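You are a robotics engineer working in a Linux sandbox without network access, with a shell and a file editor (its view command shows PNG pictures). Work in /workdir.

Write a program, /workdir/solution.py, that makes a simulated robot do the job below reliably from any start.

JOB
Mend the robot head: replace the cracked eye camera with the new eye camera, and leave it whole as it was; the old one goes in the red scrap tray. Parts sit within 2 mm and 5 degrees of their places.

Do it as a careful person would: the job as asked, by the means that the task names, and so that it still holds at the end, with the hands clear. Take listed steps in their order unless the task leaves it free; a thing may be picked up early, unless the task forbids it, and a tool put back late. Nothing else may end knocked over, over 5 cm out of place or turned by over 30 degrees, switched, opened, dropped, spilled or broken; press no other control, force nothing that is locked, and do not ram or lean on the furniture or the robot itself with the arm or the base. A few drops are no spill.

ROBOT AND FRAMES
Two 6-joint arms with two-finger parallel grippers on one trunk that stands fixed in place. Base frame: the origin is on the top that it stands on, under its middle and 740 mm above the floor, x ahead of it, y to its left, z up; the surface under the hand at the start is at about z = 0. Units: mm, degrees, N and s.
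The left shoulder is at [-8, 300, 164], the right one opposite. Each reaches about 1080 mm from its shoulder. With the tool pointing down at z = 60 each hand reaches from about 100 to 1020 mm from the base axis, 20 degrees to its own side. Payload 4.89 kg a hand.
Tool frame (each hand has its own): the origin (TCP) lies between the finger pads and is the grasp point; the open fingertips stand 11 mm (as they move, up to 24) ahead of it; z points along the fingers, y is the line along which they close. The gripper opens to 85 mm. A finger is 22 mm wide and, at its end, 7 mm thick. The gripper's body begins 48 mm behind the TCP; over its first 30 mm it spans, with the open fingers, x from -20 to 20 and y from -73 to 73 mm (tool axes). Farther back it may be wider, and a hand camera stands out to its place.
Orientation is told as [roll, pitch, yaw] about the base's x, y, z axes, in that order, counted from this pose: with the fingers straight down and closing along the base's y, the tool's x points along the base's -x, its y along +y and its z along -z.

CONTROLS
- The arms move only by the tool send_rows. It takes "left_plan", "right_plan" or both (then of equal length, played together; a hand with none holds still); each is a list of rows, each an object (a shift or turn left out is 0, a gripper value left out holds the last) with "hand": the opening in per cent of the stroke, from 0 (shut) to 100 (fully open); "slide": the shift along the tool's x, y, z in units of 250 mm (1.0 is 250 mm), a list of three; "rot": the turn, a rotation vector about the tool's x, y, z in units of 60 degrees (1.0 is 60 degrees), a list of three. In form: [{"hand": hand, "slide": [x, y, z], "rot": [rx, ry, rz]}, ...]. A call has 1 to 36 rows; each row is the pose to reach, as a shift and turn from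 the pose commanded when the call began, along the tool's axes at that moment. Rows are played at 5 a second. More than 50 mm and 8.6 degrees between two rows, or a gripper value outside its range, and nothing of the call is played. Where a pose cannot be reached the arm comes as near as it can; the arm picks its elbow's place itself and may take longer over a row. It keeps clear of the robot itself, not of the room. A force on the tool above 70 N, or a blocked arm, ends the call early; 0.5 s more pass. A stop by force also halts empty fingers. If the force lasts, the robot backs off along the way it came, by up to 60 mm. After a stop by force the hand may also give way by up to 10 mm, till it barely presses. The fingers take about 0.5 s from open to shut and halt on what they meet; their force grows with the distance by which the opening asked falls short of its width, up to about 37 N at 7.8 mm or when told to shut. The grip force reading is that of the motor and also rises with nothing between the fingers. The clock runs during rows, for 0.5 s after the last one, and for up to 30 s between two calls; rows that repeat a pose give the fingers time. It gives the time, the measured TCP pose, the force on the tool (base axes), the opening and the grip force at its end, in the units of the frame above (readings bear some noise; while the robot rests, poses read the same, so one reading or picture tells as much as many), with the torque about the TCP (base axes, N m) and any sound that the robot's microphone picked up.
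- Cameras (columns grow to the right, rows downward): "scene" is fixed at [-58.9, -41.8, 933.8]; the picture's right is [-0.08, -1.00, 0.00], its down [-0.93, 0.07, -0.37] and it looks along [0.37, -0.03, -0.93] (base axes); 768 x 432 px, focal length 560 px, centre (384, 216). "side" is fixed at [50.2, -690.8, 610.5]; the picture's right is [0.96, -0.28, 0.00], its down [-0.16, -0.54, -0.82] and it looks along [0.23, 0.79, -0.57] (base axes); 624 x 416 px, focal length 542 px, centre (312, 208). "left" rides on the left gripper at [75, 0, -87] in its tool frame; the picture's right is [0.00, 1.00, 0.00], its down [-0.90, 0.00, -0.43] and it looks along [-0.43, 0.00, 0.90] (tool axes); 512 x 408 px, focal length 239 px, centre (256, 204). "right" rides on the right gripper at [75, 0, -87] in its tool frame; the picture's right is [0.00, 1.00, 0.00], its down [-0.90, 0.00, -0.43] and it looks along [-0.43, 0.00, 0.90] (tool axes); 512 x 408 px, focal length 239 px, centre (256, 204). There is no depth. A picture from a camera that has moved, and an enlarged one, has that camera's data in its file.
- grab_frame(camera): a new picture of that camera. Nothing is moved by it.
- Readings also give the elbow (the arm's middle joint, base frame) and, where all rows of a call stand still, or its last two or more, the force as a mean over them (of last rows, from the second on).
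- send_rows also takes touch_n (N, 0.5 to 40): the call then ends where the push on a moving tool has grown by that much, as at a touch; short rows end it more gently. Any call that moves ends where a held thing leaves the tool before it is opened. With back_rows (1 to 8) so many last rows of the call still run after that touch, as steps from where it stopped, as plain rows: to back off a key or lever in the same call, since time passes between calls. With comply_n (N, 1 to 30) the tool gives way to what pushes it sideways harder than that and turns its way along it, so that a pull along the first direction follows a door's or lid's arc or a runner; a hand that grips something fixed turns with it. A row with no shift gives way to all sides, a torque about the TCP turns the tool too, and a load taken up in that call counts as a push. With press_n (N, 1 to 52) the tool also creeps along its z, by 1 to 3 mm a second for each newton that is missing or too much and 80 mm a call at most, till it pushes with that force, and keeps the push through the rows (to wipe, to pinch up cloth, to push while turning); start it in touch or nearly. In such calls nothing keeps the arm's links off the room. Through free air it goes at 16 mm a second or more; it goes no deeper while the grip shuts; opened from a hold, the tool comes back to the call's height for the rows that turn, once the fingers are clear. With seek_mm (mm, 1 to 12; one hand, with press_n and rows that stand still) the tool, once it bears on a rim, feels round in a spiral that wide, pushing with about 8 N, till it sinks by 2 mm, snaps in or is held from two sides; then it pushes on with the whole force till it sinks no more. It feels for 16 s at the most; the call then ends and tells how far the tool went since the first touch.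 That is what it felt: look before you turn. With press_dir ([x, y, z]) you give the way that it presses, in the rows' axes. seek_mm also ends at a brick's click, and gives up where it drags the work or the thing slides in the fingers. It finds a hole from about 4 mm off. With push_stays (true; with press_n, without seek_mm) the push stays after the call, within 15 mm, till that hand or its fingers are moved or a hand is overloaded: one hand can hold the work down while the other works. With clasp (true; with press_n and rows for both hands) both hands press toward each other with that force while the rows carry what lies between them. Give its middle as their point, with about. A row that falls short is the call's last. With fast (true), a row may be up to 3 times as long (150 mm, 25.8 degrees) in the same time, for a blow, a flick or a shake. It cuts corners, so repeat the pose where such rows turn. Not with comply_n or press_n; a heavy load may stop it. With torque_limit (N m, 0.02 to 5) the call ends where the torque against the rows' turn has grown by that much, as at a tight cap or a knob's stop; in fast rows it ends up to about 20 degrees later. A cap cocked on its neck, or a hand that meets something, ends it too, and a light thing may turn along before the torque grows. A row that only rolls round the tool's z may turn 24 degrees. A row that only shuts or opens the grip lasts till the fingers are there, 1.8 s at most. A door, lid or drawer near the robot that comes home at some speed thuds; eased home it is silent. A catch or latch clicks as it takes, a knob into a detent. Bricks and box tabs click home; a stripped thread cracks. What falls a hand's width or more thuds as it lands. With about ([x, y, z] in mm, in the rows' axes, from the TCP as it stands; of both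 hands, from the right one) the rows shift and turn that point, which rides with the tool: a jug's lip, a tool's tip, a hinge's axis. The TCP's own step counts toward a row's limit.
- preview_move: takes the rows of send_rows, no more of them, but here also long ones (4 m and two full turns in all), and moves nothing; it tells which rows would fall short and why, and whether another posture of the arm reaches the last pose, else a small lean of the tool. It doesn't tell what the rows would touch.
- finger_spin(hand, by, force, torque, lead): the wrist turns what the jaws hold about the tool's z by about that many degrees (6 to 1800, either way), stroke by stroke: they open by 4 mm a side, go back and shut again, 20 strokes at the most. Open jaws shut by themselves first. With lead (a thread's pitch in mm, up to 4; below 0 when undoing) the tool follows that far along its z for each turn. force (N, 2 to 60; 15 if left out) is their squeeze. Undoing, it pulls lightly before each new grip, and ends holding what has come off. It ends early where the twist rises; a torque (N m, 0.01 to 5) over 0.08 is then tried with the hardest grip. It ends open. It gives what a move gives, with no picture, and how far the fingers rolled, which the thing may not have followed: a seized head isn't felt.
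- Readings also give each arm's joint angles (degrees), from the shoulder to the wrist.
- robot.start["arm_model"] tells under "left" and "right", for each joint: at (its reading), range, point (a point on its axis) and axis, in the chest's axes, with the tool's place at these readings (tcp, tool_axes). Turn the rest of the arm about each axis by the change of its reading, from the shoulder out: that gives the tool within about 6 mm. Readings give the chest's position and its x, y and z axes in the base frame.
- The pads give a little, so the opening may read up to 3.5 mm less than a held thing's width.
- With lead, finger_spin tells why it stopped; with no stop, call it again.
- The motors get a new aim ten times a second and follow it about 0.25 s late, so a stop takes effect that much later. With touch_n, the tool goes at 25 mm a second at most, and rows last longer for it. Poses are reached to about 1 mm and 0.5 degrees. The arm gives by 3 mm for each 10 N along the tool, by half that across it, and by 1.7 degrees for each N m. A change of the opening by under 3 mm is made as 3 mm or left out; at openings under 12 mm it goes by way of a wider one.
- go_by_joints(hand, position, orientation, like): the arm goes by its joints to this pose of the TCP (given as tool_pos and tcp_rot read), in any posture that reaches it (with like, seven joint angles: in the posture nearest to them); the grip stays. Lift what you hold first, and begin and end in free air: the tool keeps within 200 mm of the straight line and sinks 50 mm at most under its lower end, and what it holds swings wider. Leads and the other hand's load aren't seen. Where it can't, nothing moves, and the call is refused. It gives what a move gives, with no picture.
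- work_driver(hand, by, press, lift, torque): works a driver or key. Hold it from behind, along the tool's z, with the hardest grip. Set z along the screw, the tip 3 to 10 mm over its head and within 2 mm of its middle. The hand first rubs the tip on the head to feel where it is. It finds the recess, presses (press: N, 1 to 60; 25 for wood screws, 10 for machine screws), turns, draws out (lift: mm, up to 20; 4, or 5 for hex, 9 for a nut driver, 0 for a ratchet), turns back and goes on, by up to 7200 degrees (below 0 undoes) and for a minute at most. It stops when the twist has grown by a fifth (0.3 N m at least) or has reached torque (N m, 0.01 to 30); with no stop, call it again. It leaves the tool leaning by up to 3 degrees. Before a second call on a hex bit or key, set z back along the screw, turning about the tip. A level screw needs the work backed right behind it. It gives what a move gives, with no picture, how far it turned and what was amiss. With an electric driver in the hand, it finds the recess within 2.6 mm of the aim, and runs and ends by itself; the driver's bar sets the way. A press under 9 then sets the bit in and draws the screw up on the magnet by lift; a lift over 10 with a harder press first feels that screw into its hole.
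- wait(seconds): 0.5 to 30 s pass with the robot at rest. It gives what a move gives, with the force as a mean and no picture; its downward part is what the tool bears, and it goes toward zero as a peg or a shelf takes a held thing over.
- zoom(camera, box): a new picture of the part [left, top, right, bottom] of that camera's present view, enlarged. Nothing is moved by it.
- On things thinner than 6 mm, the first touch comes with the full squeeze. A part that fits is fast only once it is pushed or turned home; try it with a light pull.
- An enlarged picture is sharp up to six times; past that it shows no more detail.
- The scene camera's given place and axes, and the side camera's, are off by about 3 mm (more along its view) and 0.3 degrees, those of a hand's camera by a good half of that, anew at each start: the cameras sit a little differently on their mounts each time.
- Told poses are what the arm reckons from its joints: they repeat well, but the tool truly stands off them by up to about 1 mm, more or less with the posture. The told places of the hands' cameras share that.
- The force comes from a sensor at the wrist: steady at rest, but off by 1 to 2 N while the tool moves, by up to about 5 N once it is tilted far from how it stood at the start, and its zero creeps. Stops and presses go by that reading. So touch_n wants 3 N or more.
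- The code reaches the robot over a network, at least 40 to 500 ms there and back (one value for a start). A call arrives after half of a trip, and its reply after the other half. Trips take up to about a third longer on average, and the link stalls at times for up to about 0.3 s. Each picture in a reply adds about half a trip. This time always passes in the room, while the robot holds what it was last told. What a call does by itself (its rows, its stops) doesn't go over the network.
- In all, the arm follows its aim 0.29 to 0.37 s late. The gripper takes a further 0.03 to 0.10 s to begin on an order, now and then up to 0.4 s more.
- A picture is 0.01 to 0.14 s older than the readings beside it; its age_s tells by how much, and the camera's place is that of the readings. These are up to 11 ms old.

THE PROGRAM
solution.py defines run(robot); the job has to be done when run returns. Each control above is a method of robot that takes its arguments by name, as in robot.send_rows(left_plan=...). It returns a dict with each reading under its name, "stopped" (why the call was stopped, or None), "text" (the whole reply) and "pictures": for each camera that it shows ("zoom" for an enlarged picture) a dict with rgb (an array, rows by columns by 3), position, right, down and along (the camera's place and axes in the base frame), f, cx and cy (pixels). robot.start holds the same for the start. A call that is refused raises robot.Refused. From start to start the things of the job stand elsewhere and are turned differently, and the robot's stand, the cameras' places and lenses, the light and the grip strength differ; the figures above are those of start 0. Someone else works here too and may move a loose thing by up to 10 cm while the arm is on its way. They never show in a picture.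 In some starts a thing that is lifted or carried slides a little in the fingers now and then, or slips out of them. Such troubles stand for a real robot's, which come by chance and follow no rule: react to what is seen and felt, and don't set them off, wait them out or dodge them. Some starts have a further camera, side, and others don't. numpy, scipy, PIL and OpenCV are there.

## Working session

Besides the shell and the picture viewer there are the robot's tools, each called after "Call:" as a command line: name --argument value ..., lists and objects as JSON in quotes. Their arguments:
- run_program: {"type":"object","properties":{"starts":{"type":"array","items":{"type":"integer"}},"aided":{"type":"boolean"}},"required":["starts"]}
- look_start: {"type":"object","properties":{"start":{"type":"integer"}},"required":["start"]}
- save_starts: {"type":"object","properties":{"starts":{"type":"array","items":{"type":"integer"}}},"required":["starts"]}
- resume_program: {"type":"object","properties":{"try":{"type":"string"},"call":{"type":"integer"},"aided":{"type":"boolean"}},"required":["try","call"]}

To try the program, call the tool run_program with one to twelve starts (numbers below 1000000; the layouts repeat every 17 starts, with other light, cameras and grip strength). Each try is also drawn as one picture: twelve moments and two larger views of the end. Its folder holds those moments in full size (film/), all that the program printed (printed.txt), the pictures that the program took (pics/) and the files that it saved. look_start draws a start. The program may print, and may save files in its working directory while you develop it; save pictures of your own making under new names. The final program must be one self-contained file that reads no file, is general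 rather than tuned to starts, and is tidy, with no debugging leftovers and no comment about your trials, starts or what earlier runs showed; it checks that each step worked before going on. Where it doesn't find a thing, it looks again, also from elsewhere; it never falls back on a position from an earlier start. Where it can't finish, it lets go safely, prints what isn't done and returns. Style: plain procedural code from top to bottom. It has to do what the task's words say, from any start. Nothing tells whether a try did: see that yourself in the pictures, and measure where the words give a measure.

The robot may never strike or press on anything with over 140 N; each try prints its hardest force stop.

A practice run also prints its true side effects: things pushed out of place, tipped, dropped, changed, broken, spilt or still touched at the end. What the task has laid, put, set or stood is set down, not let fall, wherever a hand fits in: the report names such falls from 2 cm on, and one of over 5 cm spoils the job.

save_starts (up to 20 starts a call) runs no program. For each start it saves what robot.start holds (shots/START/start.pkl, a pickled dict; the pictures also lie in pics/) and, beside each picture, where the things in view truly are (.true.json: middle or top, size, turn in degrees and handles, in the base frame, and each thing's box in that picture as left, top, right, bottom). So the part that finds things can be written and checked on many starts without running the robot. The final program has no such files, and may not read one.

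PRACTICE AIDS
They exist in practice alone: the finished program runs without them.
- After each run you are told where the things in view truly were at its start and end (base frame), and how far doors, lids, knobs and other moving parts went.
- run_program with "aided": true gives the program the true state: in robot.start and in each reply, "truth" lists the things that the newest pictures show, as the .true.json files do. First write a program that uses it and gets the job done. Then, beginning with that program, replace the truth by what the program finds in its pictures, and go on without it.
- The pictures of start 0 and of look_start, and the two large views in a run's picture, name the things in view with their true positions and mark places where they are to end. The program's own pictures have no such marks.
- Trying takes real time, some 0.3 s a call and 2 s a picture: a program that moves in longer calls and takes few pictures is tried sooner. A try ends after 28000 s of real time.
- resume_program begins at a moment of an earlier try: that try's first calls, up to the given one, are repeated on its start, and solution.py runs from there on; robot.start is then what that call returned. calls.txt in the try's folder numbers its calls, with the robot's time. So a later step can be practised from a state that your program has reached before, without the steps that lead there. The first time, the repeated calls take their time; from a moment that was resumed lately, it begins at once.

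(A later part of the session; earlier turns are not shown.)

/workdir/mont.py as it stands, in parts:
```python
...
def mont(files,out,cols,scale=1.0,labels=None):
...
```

View /workdir/m1.png

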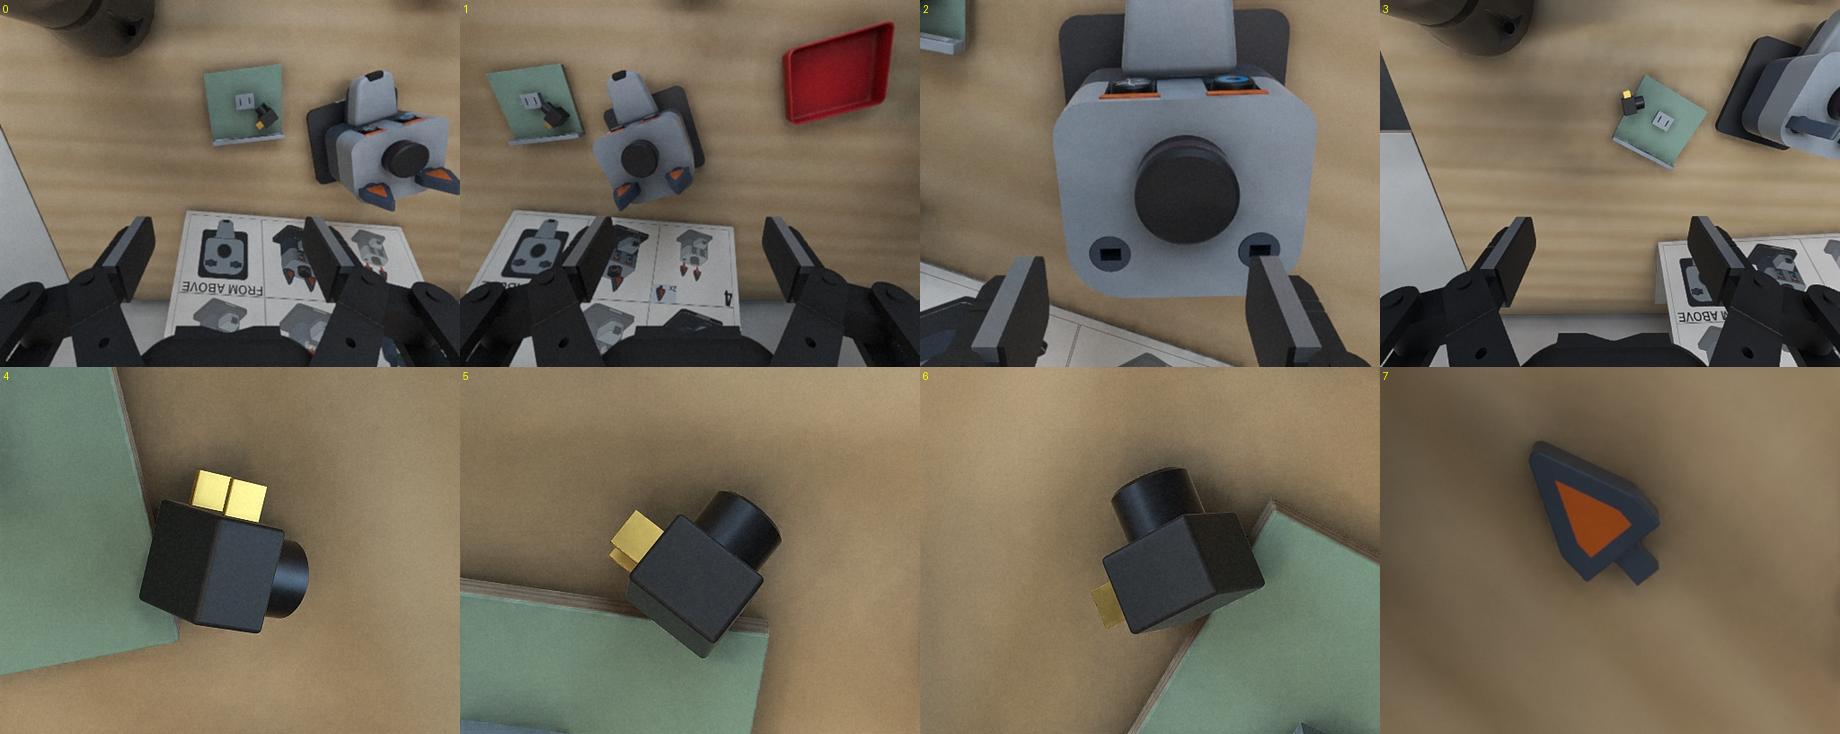

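```bash
cd /workdir && ls && cat devlib.py && ls runs
```

```text
devlib.py
ex1.py
ex2.py
ex3.py
ex4.py
ex5.py
ex6.py
m1.png
m2.png
mont.py
pics
runs
shots
solution.py
start0
import numpy as np, pickle
from scipy.spatial.transform import Rotation as Rot
R0=np.diag([-1.,1,-1])
def RR(roll,pitch,yaw): return Rot.from_euler('xyz',[roll,pitch,yaw],degrees=True).as_matrix()@R0
def Rz(a): return Rot.from_euler('z',a,degrees=True).as_matrix()
def Rx(a): return Rot.from_euler('x',a,degrees=True).as_matrix()
def Ry(a): return Rot.from_euler('y',a,degrees=True).as_matrix()
S={'log':[],'cmd':{}}
def pose(h):
    r=S['r']; return np.array(r[h+'_tool_pos'],float),RR(*r[h+'_tcp_rot'])
def init(robot):
    S['robot']=robot; S['r']=robot.start
    for h in('left','right'): S['cmd'][h]=pose(h)
def brief(h,tag=''):
    r=S['r']
    print(tag,'t',r['t'],h,r[h+'_tool_pos'],r[h+'_tcp_rot'],'cmd',np.round(S['cmd'][h][0],1),'F',r[h+'_wrist_force'],'T',r[h+'_torque'],'gap',r[h+'_finger_gap'],r[h+'_grip_force'],'stop',r['stopped'],
      [l for l in r['text'].split('\n') if not l.startswith(('left_','right_','t:','chest','left j','right j'))])
def move(h,p,R=None,hand=None,step=40,hold=1,tag='',**kw):
    p0,Ra=S['cmd'][h]
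    if R is None: R=Ra
    p=np.array(p,float)
    d=Ra.T@(p-p0); rv=Rot.from_matrix(Ra.T@R).as_rotvec(degrees=True)
    n=int(max(1,np.ceil(np.linalg.norm(d)/step),np.ceil(np.linalg.norm(rv)/8)))
    rows=[dict(slide=list(d*k/n/250),rot=list(rv*k/n/60)) for k in range(1,n+1)]
    rows+= [dict(rows[-1]) for _ in range(hold)]
    if hand is not None:
        for r in rows: r['hand']=hand
    S['r']=S['robot'].send_rows(**{h+'_plan':rows},**kw)
    S['cmd'][h]=(p,R) if not (S['r']['stopped'] or 'press_n' in kw) else pose(h)
    brief(h,tag)
    return S['r']
def grip(h,mm,tag='grip'):
    return move(h,S['cmd'][h][0],hand=mm/85*100,hold=3,tag=tag)
CAMP=np.array([75.,0,-87]); CAMZ=np.array([-0.4305,0,0.9026])
def look(h,target,R,dist,**kw):
    move(h,np.array(target)-R@(CAMP+CAMZ*dist),R,**kw)
def proj(c,P):
    d=np.asarray(P,float)-c['position']; z=d@c['along']
    return np.stack([c['cx']+c['f']*(d@c['right'])/z,c['cy']+c['f']*(d@c['down'])/z],-1)
def shot(h,target=None,size=None,tag=''):
    robot=S['robot']
    if target is None: r=robot.grab_frame(camera=h); pic=r['pictures'][h]
    else:
        p,R=pose(h); q=R.T@(np.array(target)-p)-CAMP
        z=q@CAMZ; u=256+239*q[1]/z; v=204+239*(q@np.array([-0.9026,0,-0.4305]))/z
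        hh=max(34,239*size/z/2); w=hh*512/408
        u=np.clip(u,w,512-w); v=np.clip(v,hh,408-hh)
        r=robot.zoom(camera=h,box=[int(u-w),int(v-hh),int(u+w),int(v+hh)]); pic=r['pictures']['zoom']
    S['log'].append(dict(tag=tag,h=h,pic=pic,read={k:v for k,v in S['r'].items() if k!='pictures'},cmd=dict(S['cmd']),truth=r.get('truth'),keys=list(r)))
    return pic
def truth(name,r=None):
    return [t for t in (r or S['r'])['truth'] if t['name']==name]
def save(): pickle.dump(S['log'],open('log.pkl','wb'))
def tt(*names,cam='scene'):
    r=S['robot'].grab_frame(camera=cam)
    for t in r['truth']:
        if any(n in t['name'] for n in names): print('   ',t['name'],t.get('centre'),t['yaw'],t.get('tilt'))
# kalman-tracked moves
KP={h:np.diag([.1]*3+[.002**2]*3) for h in('left','right')}
def skew(v): return np.array([[0,-v[2],v[1]],[v[2],0,-v[0]],[-v[1],v[0],0]])
def go(h,p,R=None,hand=None,step=40,hold=1,free=True,quiet=True,**kw):
    p0,Ra=S['cmd'][h]
    if R is None: R=Ra
    p=np.array(p,float)
    d=Ra.T@(p-p0); rv=Rot.from_matrix(Ra.T@R).as_rotvec(degrees=True)
    n=int(max(1,np.ceil(np.linalg.norm(d)/step),np.ceil(np.linalg.norm(rv)/8)))
    rows=[dict(slide=list(d*k/n/250),rot=list(rv*k/n/60)) for k in range(1,n+1)]
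    rows+= [dict(rows[-1]) for _ in range(hold)]
    if hand is not None:
        for r in rows: r['hand']=hand/85*100
    r=S['r']=S['robot'].send_rows(**{h+'_plan':rows},**kw)
    pm,Rm=pose(h)
    F=np.eye(6); F[:3,3:]=-skew(p-p0); P=F@KP[h]@F.T+np.diag([.002]*3+[1e-8]*3)
    short=free and np.linalg.norm(pm-p)>2.5
    if short and not r['stopped']: print('SHORT',np.round(p),np.round(pm),[l for l in r['text'].split('\n') if not l.startswith(('left_','right_','t:','chest','left j','right j'))])
    if short or r['stopped'] or 'press_n' in kw or 'comply_n' in kw:
        p,R=pm,Rm; P=np.diag([4.]*3+[.005**2]*3)
    elif free:
        y=np.r_[pm-p,Rot.from_matrix(Rm@R.T).as_rotvec()]
        K=P@np.linalg.inv(P+np.diag([.1]*3+[.0025**2]*3)); x=K@y; P=P-K@P
        p=p+x[:3]; R=Rot.from_rotvec(x[3:]).as_matrix()@R
    KP[h]=P; S['cmd'][h]=(p,R)
    if not quiet: brief(h)
    return r
def heard(r): return [l for l in r['text'].split('\n') if l.startswith('heard')]
002_start3
003_start8
004_start8
005_start8
006_start8
007_start8
008_start8
009_start8
010_start0
010_start1
010_start3
010_start7
011_start0
011_start1
011_start12
011_start13
011_start14
011_start16
011_start3
011_start5
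011_start7
011_start9
```

```bash
cd /workdir && cat ex6.py && cat mont.py && ls shots/0 shots/0/pics && cat shots/0/pics/*scene*.true.json | head -120
```

```text
def run(robot):
    init(robot); h='right'
    try:
        go('left',[330,430,262],R0)
        T={}
        def note(ts):
            for t in ts: T.setdefault(t['name'],[]).append(t)
        note(robot.start['truth'])
        for y in (-250,0):
            go(h,[240,y,262],R0); shot(h,tag='over'); note(S['log'][-1]['truth'])
        c=T['skull cap'][-1]; th=c['yaw']; H=Rz(th)
        e=T['pointed ear'][-2:]
        O=np.r_[(np.array(c['centre'][:2])+np.mean([x['centre'][:2] for x in e],0)-(H@[0,22,0])[:2])/2,0]
        W=lambda x,y,z: O+H@np.array([x,y,z],float)
        def view(P,yaw,z,size,tag,off=0.4):
            R=Rz(yaw)@R0; hgt=z+87-P[2]
            q=P[:2]+R[:2,0]*(hgt*off-75); d=q-[60,-420]; n=np.linalg.norm(d)
            if n<215: q=np.array([60,-420])+d*215/n
            go(h,np.r_[q,z],R); shot(h,P,size,tag)
        N=np.array([t for t in T['eye camera'] if t['centre'][2]<50][-1]['centre'])
        for yaw in (70,0,-70): view(N,yaw,190,75,'new')
        for yaw in (th+150,th+90,th+20): view(W(0,-10,100),yaw,230,160,'head')
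        def pull(p,n,tag):
            out=[]
            for k in range(1,n):
                r=go(h,p+[0,0,k*1.0],free=False,hold=0)
                out.append(f"{pose(h)[0][2]-p[2]:.1f}:{r[h+'_wrist_force'][2]:.1f}")
                if heard(r): out.append('POP');break
                if k in(5,8):
                    ts=robot.grab_frame(camera=h)['truth']; out.append(str([(t['name'][:9],t['centre'][2],t['tilt']) for t in ts if t['name'] in('robot head','skull cap') or 'eye cam' in t['name'] and t['centre'][2]>50]))
            print(tag,'grip',r[h+'_grip_force'],' '.join(out)); return bool(heard(r))
        obs=[(O[:2],125),(N[:2],25),(np.array(T['spare eye board'][-1]['centre'][:2]),78),(np.array(T['red scrap tray'][-1]['centre'][:2]),85),(np.array([60,-420]),220),(np.array([60,420]),150)]
        def spot(rad):
            g=np.array([[x,y] for x in range(150,381,10) for y in range(-480,330,10)],float)
            cl=np.min([np.linalg.norm(g-c,axis=1)-r for c,r in obs],0)
            q=g[np.argmin(np.linalg.norm(g-O[:2],axis=1)+1000*(cl<rad))]; obs.append((q,rad)); return np.r_[q,0]
        spots=[spot(50),spot(50)]; QC=spot(80)
        def rows(ps):
            p0,Ra=S['cmd'][h]
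            return [dict(slide=list(Ra.T@(np.array(p)-p0)/250),rot=list(Rot.from_matrix(Ra.T@R).as_rotvec(degrees=True)/60)) for p,R in ps]
        r=robot.preview_move(right_plan=rows([([200,-250,200],R0),([131,-263,200],R0),([131,-263,30],R0),([131,-263,200],R0),([100,0,200],R0)])); print(r)
        for k,sx in enumerate((33,-33)):
            R=Rz(th)@R0
            go(h,W(sx,22,215),R,hand=24); go(h,W(sx,22,146)); shot(h,W(sx,22,130),70,'ear pre'); go(h,W(sx,22,146),hand=0,hold=3,free=False)
            print('side',S['r'][h+'_wrist_force'],heard(S['r'])); hp=heard(S['r'])
            shot(h,W(sx,22,130),70,'ear held')
            if not hp and not pull(S['cmd'][h][0].copy(),12,'ear'): return
            go(h,W(sx,22,165),step=5); go(h,W(sx,22,215)); Q=spots[k]
            go(h,Q+[0,0,215],R0); go(h,Q+[0,0,52],RR(18*k*(1 if int(O[0])%2 else -1),0,0)); shot(h,Q+[0,0,35],70,'ear carried'); go(h,Q+[0,0,38],touch_n=3,step=2); go(h,S['cmd'][h][0],hand=24+40*k,hold=2); go(h,Q+[0,0,190],R0,hand=85)
            for yaw in (50,-50): view(Q+[0,0,15],yaw,190,110,'ear parked')
            go(h,np.r_[S['cmd'][h][0][:2],215])
        R=Rz(th+90)@R0
        go(h,W(0,-8,200),R,hand=56); shot(h,W(0,-8,112),150,'cap top'); go(h,W(0,-8,137)); go(h,W(0,-8,137),hand=0,hold=3,free=False); shot(h,W(0,-8,112),130,'cap held'); go(h,W(0,-8,200),step=10)
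        Q=QC
        go(h,Q+[0,0,200],R0); go(h,Q+[0,0,71]); go(h,Q+[0,0,55],touch_n=3,step=2); go(h,S['cmd'][h][0],hand=56,hold=2); go(h,Q+[0,0,200]); shot(h,Q+[0,0,40],150,'cap parked')
        view(W(0,-10,90),th+90,200,140,'open')
        go(h,W(21,-28,140),R,hand=29); go(h,W(21,-28,107),step=10); shot(h,W(21,-32,93),60,'eye pre'); go(h,W(21,-28,107),hand=0,hold=3,free=False); print('side',S['r'][h+'_wrist_force']); shot(h,W(21,-32,93),60,'eye held')
        pull(S['cmd'][h][0].copy(),14,'eye')
    finally: save()
import sys
from PIL import Image, ImageDraw
def mont(files,out,cols,scale=1.0,labels=None):
    ims=[Image.open(f).convert('RGB') if isinstance(f,str) else Image.fromarray(f) for f in files]
    ims=[i.resize((int(i.width*scale),int(i.height*scale)),Image.LANCZOS) for i in ims]
    w=max(i.width for i in ims);h=max(i.height for i in ims)
    rows=(len(ims)+cols-1)//cols
    M=Image.new('RGB',(w*cols,h*rows))
    d=ImageDraw.Draw(M)
    for k,i in enumerate(ims):
        M.paste(i,((k%cols)*w,(k//cols)*h))
        t=labels[k] if labels else (files[k][-28:] if isinstance(files[k],str) else str(k))
        d.text(((k%cols)*w+3,(k//cols)*h+3),str(t),fill=(255,255,0))
    M.save(out)
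if __name__=='__main__':
    mont(sys.argv[4:],sys.argv[1],int(sys.argv[2]),float(sys.argv[3]))
shots/0:
pics
start.pkl

shots/0/pics:
000_left.json
000_left.png
000_left.true.json
000_right.json
000_right.png
000_right.true.json
000_scene.json
000_scene.png
000_scene.true.json
000_side.json
000_side.png
000_side.true.json
{"time_s": 0.0, "things": [{"name": "robot head", "centre": [233.0, -79.0, 56.0], "size": [130.0, 164.0, 112.0], "yaw": -137.0, "tilt": 0, "foot_top_z": [0.0, 112.0], "box": [347, 207, 447, 302]}, {"name": "skull cap", "centre": [248.0, -96.0, 101.0], "size": [104.0, 92.0, 59.0], "yaw": -137.0, "tilt": 0, "foot_top_z": [72.0, 131.0], "box": [361, 195, 439, 274]}, {"name": "eye camera", "centre": [241.0, -56.0, 89.0], "size": [24.0, 30.0, 31.0], "yaw": -137.0, "tilt": 0, "foot_top_z": [73.0, 104.0], "box": [367, 240, 377, 249]}, {"name": "eye camera", "centre": [221.0, -233.0, 14.0], "size": [24.0, 30.0, 31.0], "yaw": 172.0, "tilt": 73, "foot_top_z": [-8.0, 35.0], "box": [470, 244, 492, 266]}, {"name": "pointed ear", "centre": [288.0, -89.0, 127.0], "size": [30.0, 13.0, 53.0], "yaw": -137.0, "tilt": 0, "foot_top_z": [100.0, 154.0], "box": [386, 192, 405, 214]}, {"name": "pointed ear", "centre": [239.0, -134.0, 127.0], "size": [30.0, 13.0, 53.0], "yaw": -137.0, "tilt": 0, "foot_top_z": [100.0, 154.0], "box": [417, 219, 437, 240]}, {"name": "cracked eye camera", "centre": [210.0, -85.0, 89.0], "size": [24.0, 30.0, 31.0], "yaw": -137.0, "tilt": 0, "foot_top_z": [73.0, 104.0], "box": [386, 257, 397, 267]}, {"name": "head scrap", "top": [284.0, 137.0, 4.0], "size": [124.0, 94.0], "yaw": -87.0}, {"name": "spare eye board", "centre": [283.0, -278.0, 14.0], "size": [110.0, 100.0, 27.0], "yaw": -98.0, "tilt": 0, "foot_top_z": [0.0, 27.0], "box": [468, 192, 533,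 253]}, {"name": "head leaflet", "centre": [583.0, -33.0, 133.0], "size": [420.0, 193.0, 265.0], "yaw": -82.0, "tilt": 0, "foot_top_z": [0.0, 265.0], "box": [225, 0, 469, 154]}, {"name": "red scrap tray", "centre": [284.0, 137.0, 14.0], "size": [130.0, 100.0, 28.0], "yaw": -87.0, "tilt": 0, "foot_top_z": [0.0, 28.0], "box": [225, 206, 304, 271]}]}
```

```bash
cd /workdir && python3 mont.py m1.png 3 0.85 shots/{0,1,2,3,4,5,6,7,8}/pics/000_scene.png && python3 mont.py m2.png 3 0.85 shots/{9,10,11,12,13,14,15,16}/pics/000_scene.png
```

```text
(no output)
```

View /workdir/m1.png

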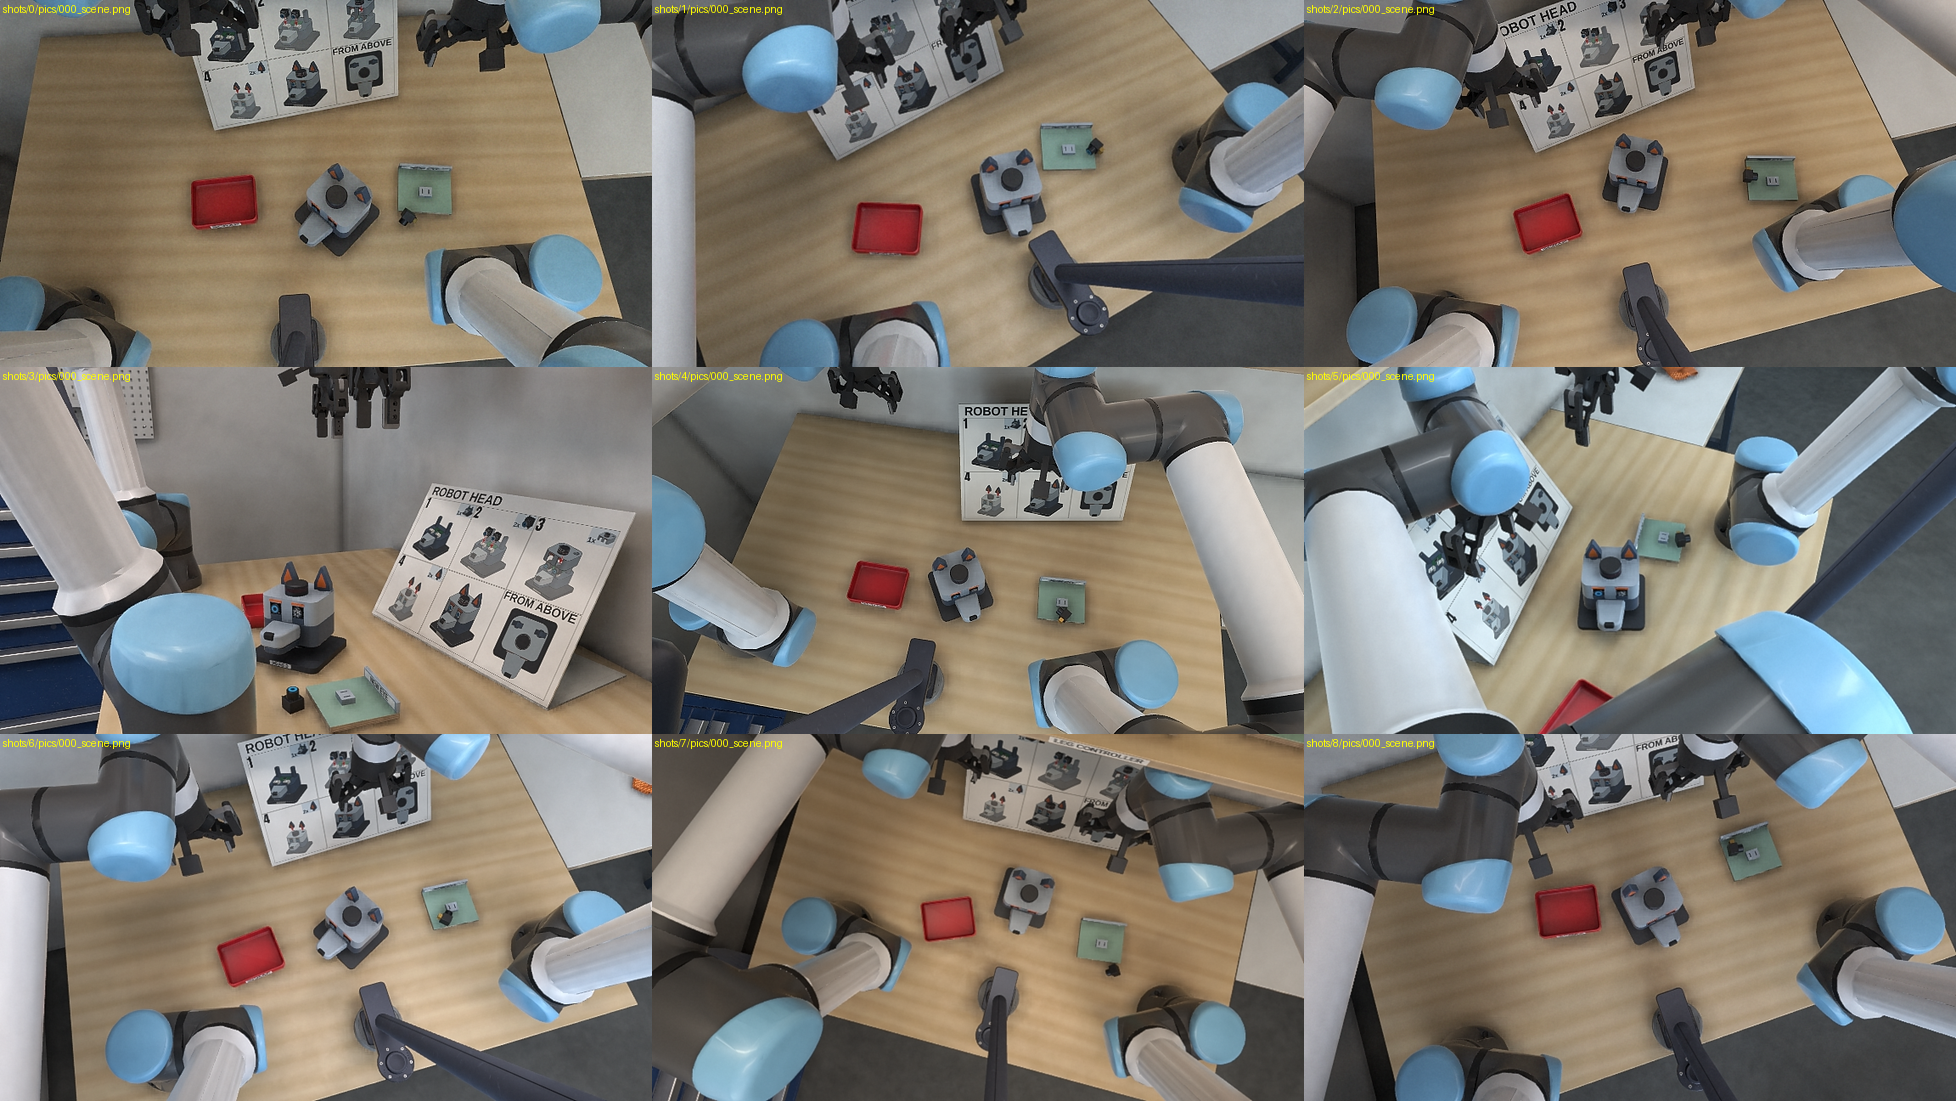

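View /workdir/m2.png

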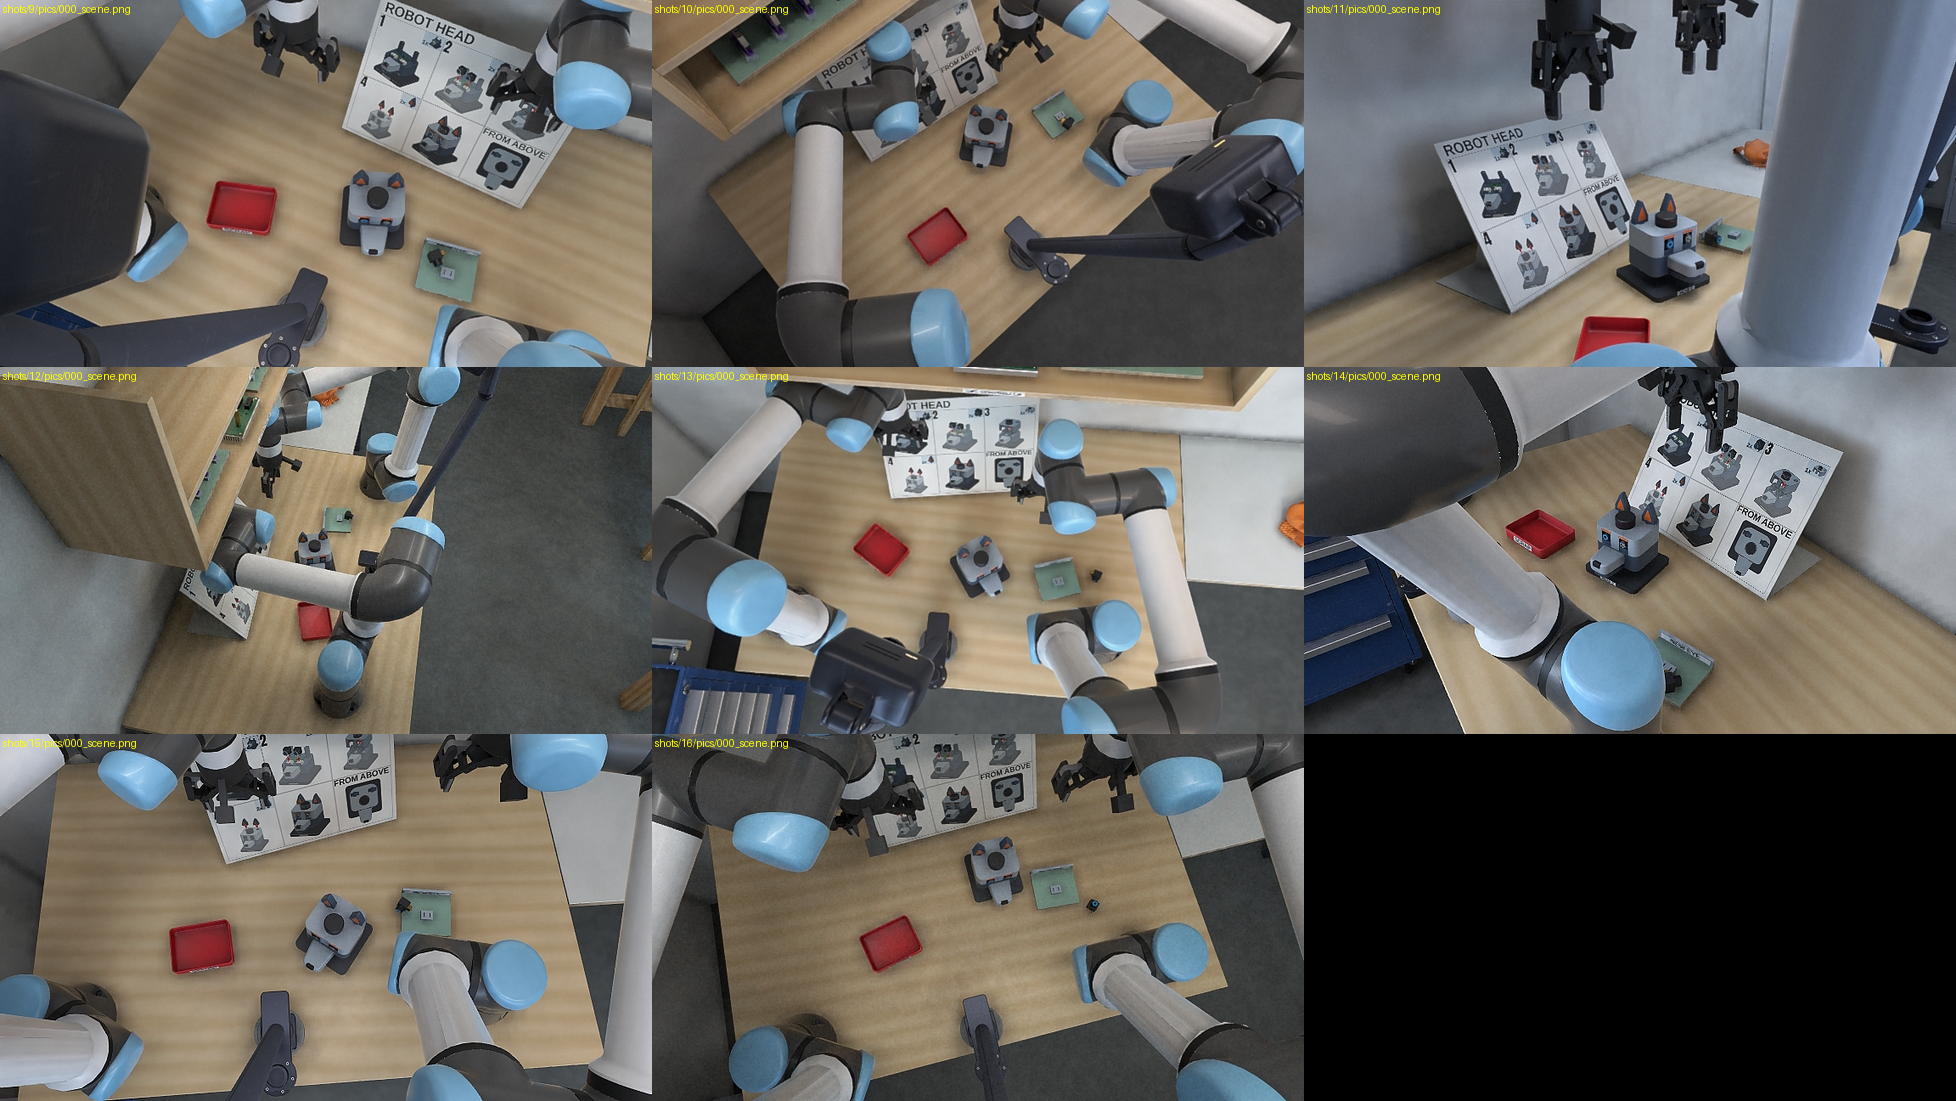

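```bash
cd /workdir && cat > showlog.py <<'E'
import sys,pickle
from mont import mont
def show(run,out,cols=5,scale=0.75,sel=None):
    L=pickle.load(open(f'runs/{run}/log.pkl','rb'))
    idx=[i for i,e in enumerate(L) if sel is None or any(s in e['tag'] for s in sel)]
    mont([L[i]['pic']['rgb'] for i in idx],out,cols,scale,[f"{i} {L[i]['tag']}" for i in idx])
if __name__=='__main__':
    show(sys.argv[1],sys.argv[2],int(sys.argv[3]),float(sys.argv[4]),sys.argv[5:] or None)
E
python3 showlog.py 011_start0 m1.png 5 0.75
```

```text
(no output)
```

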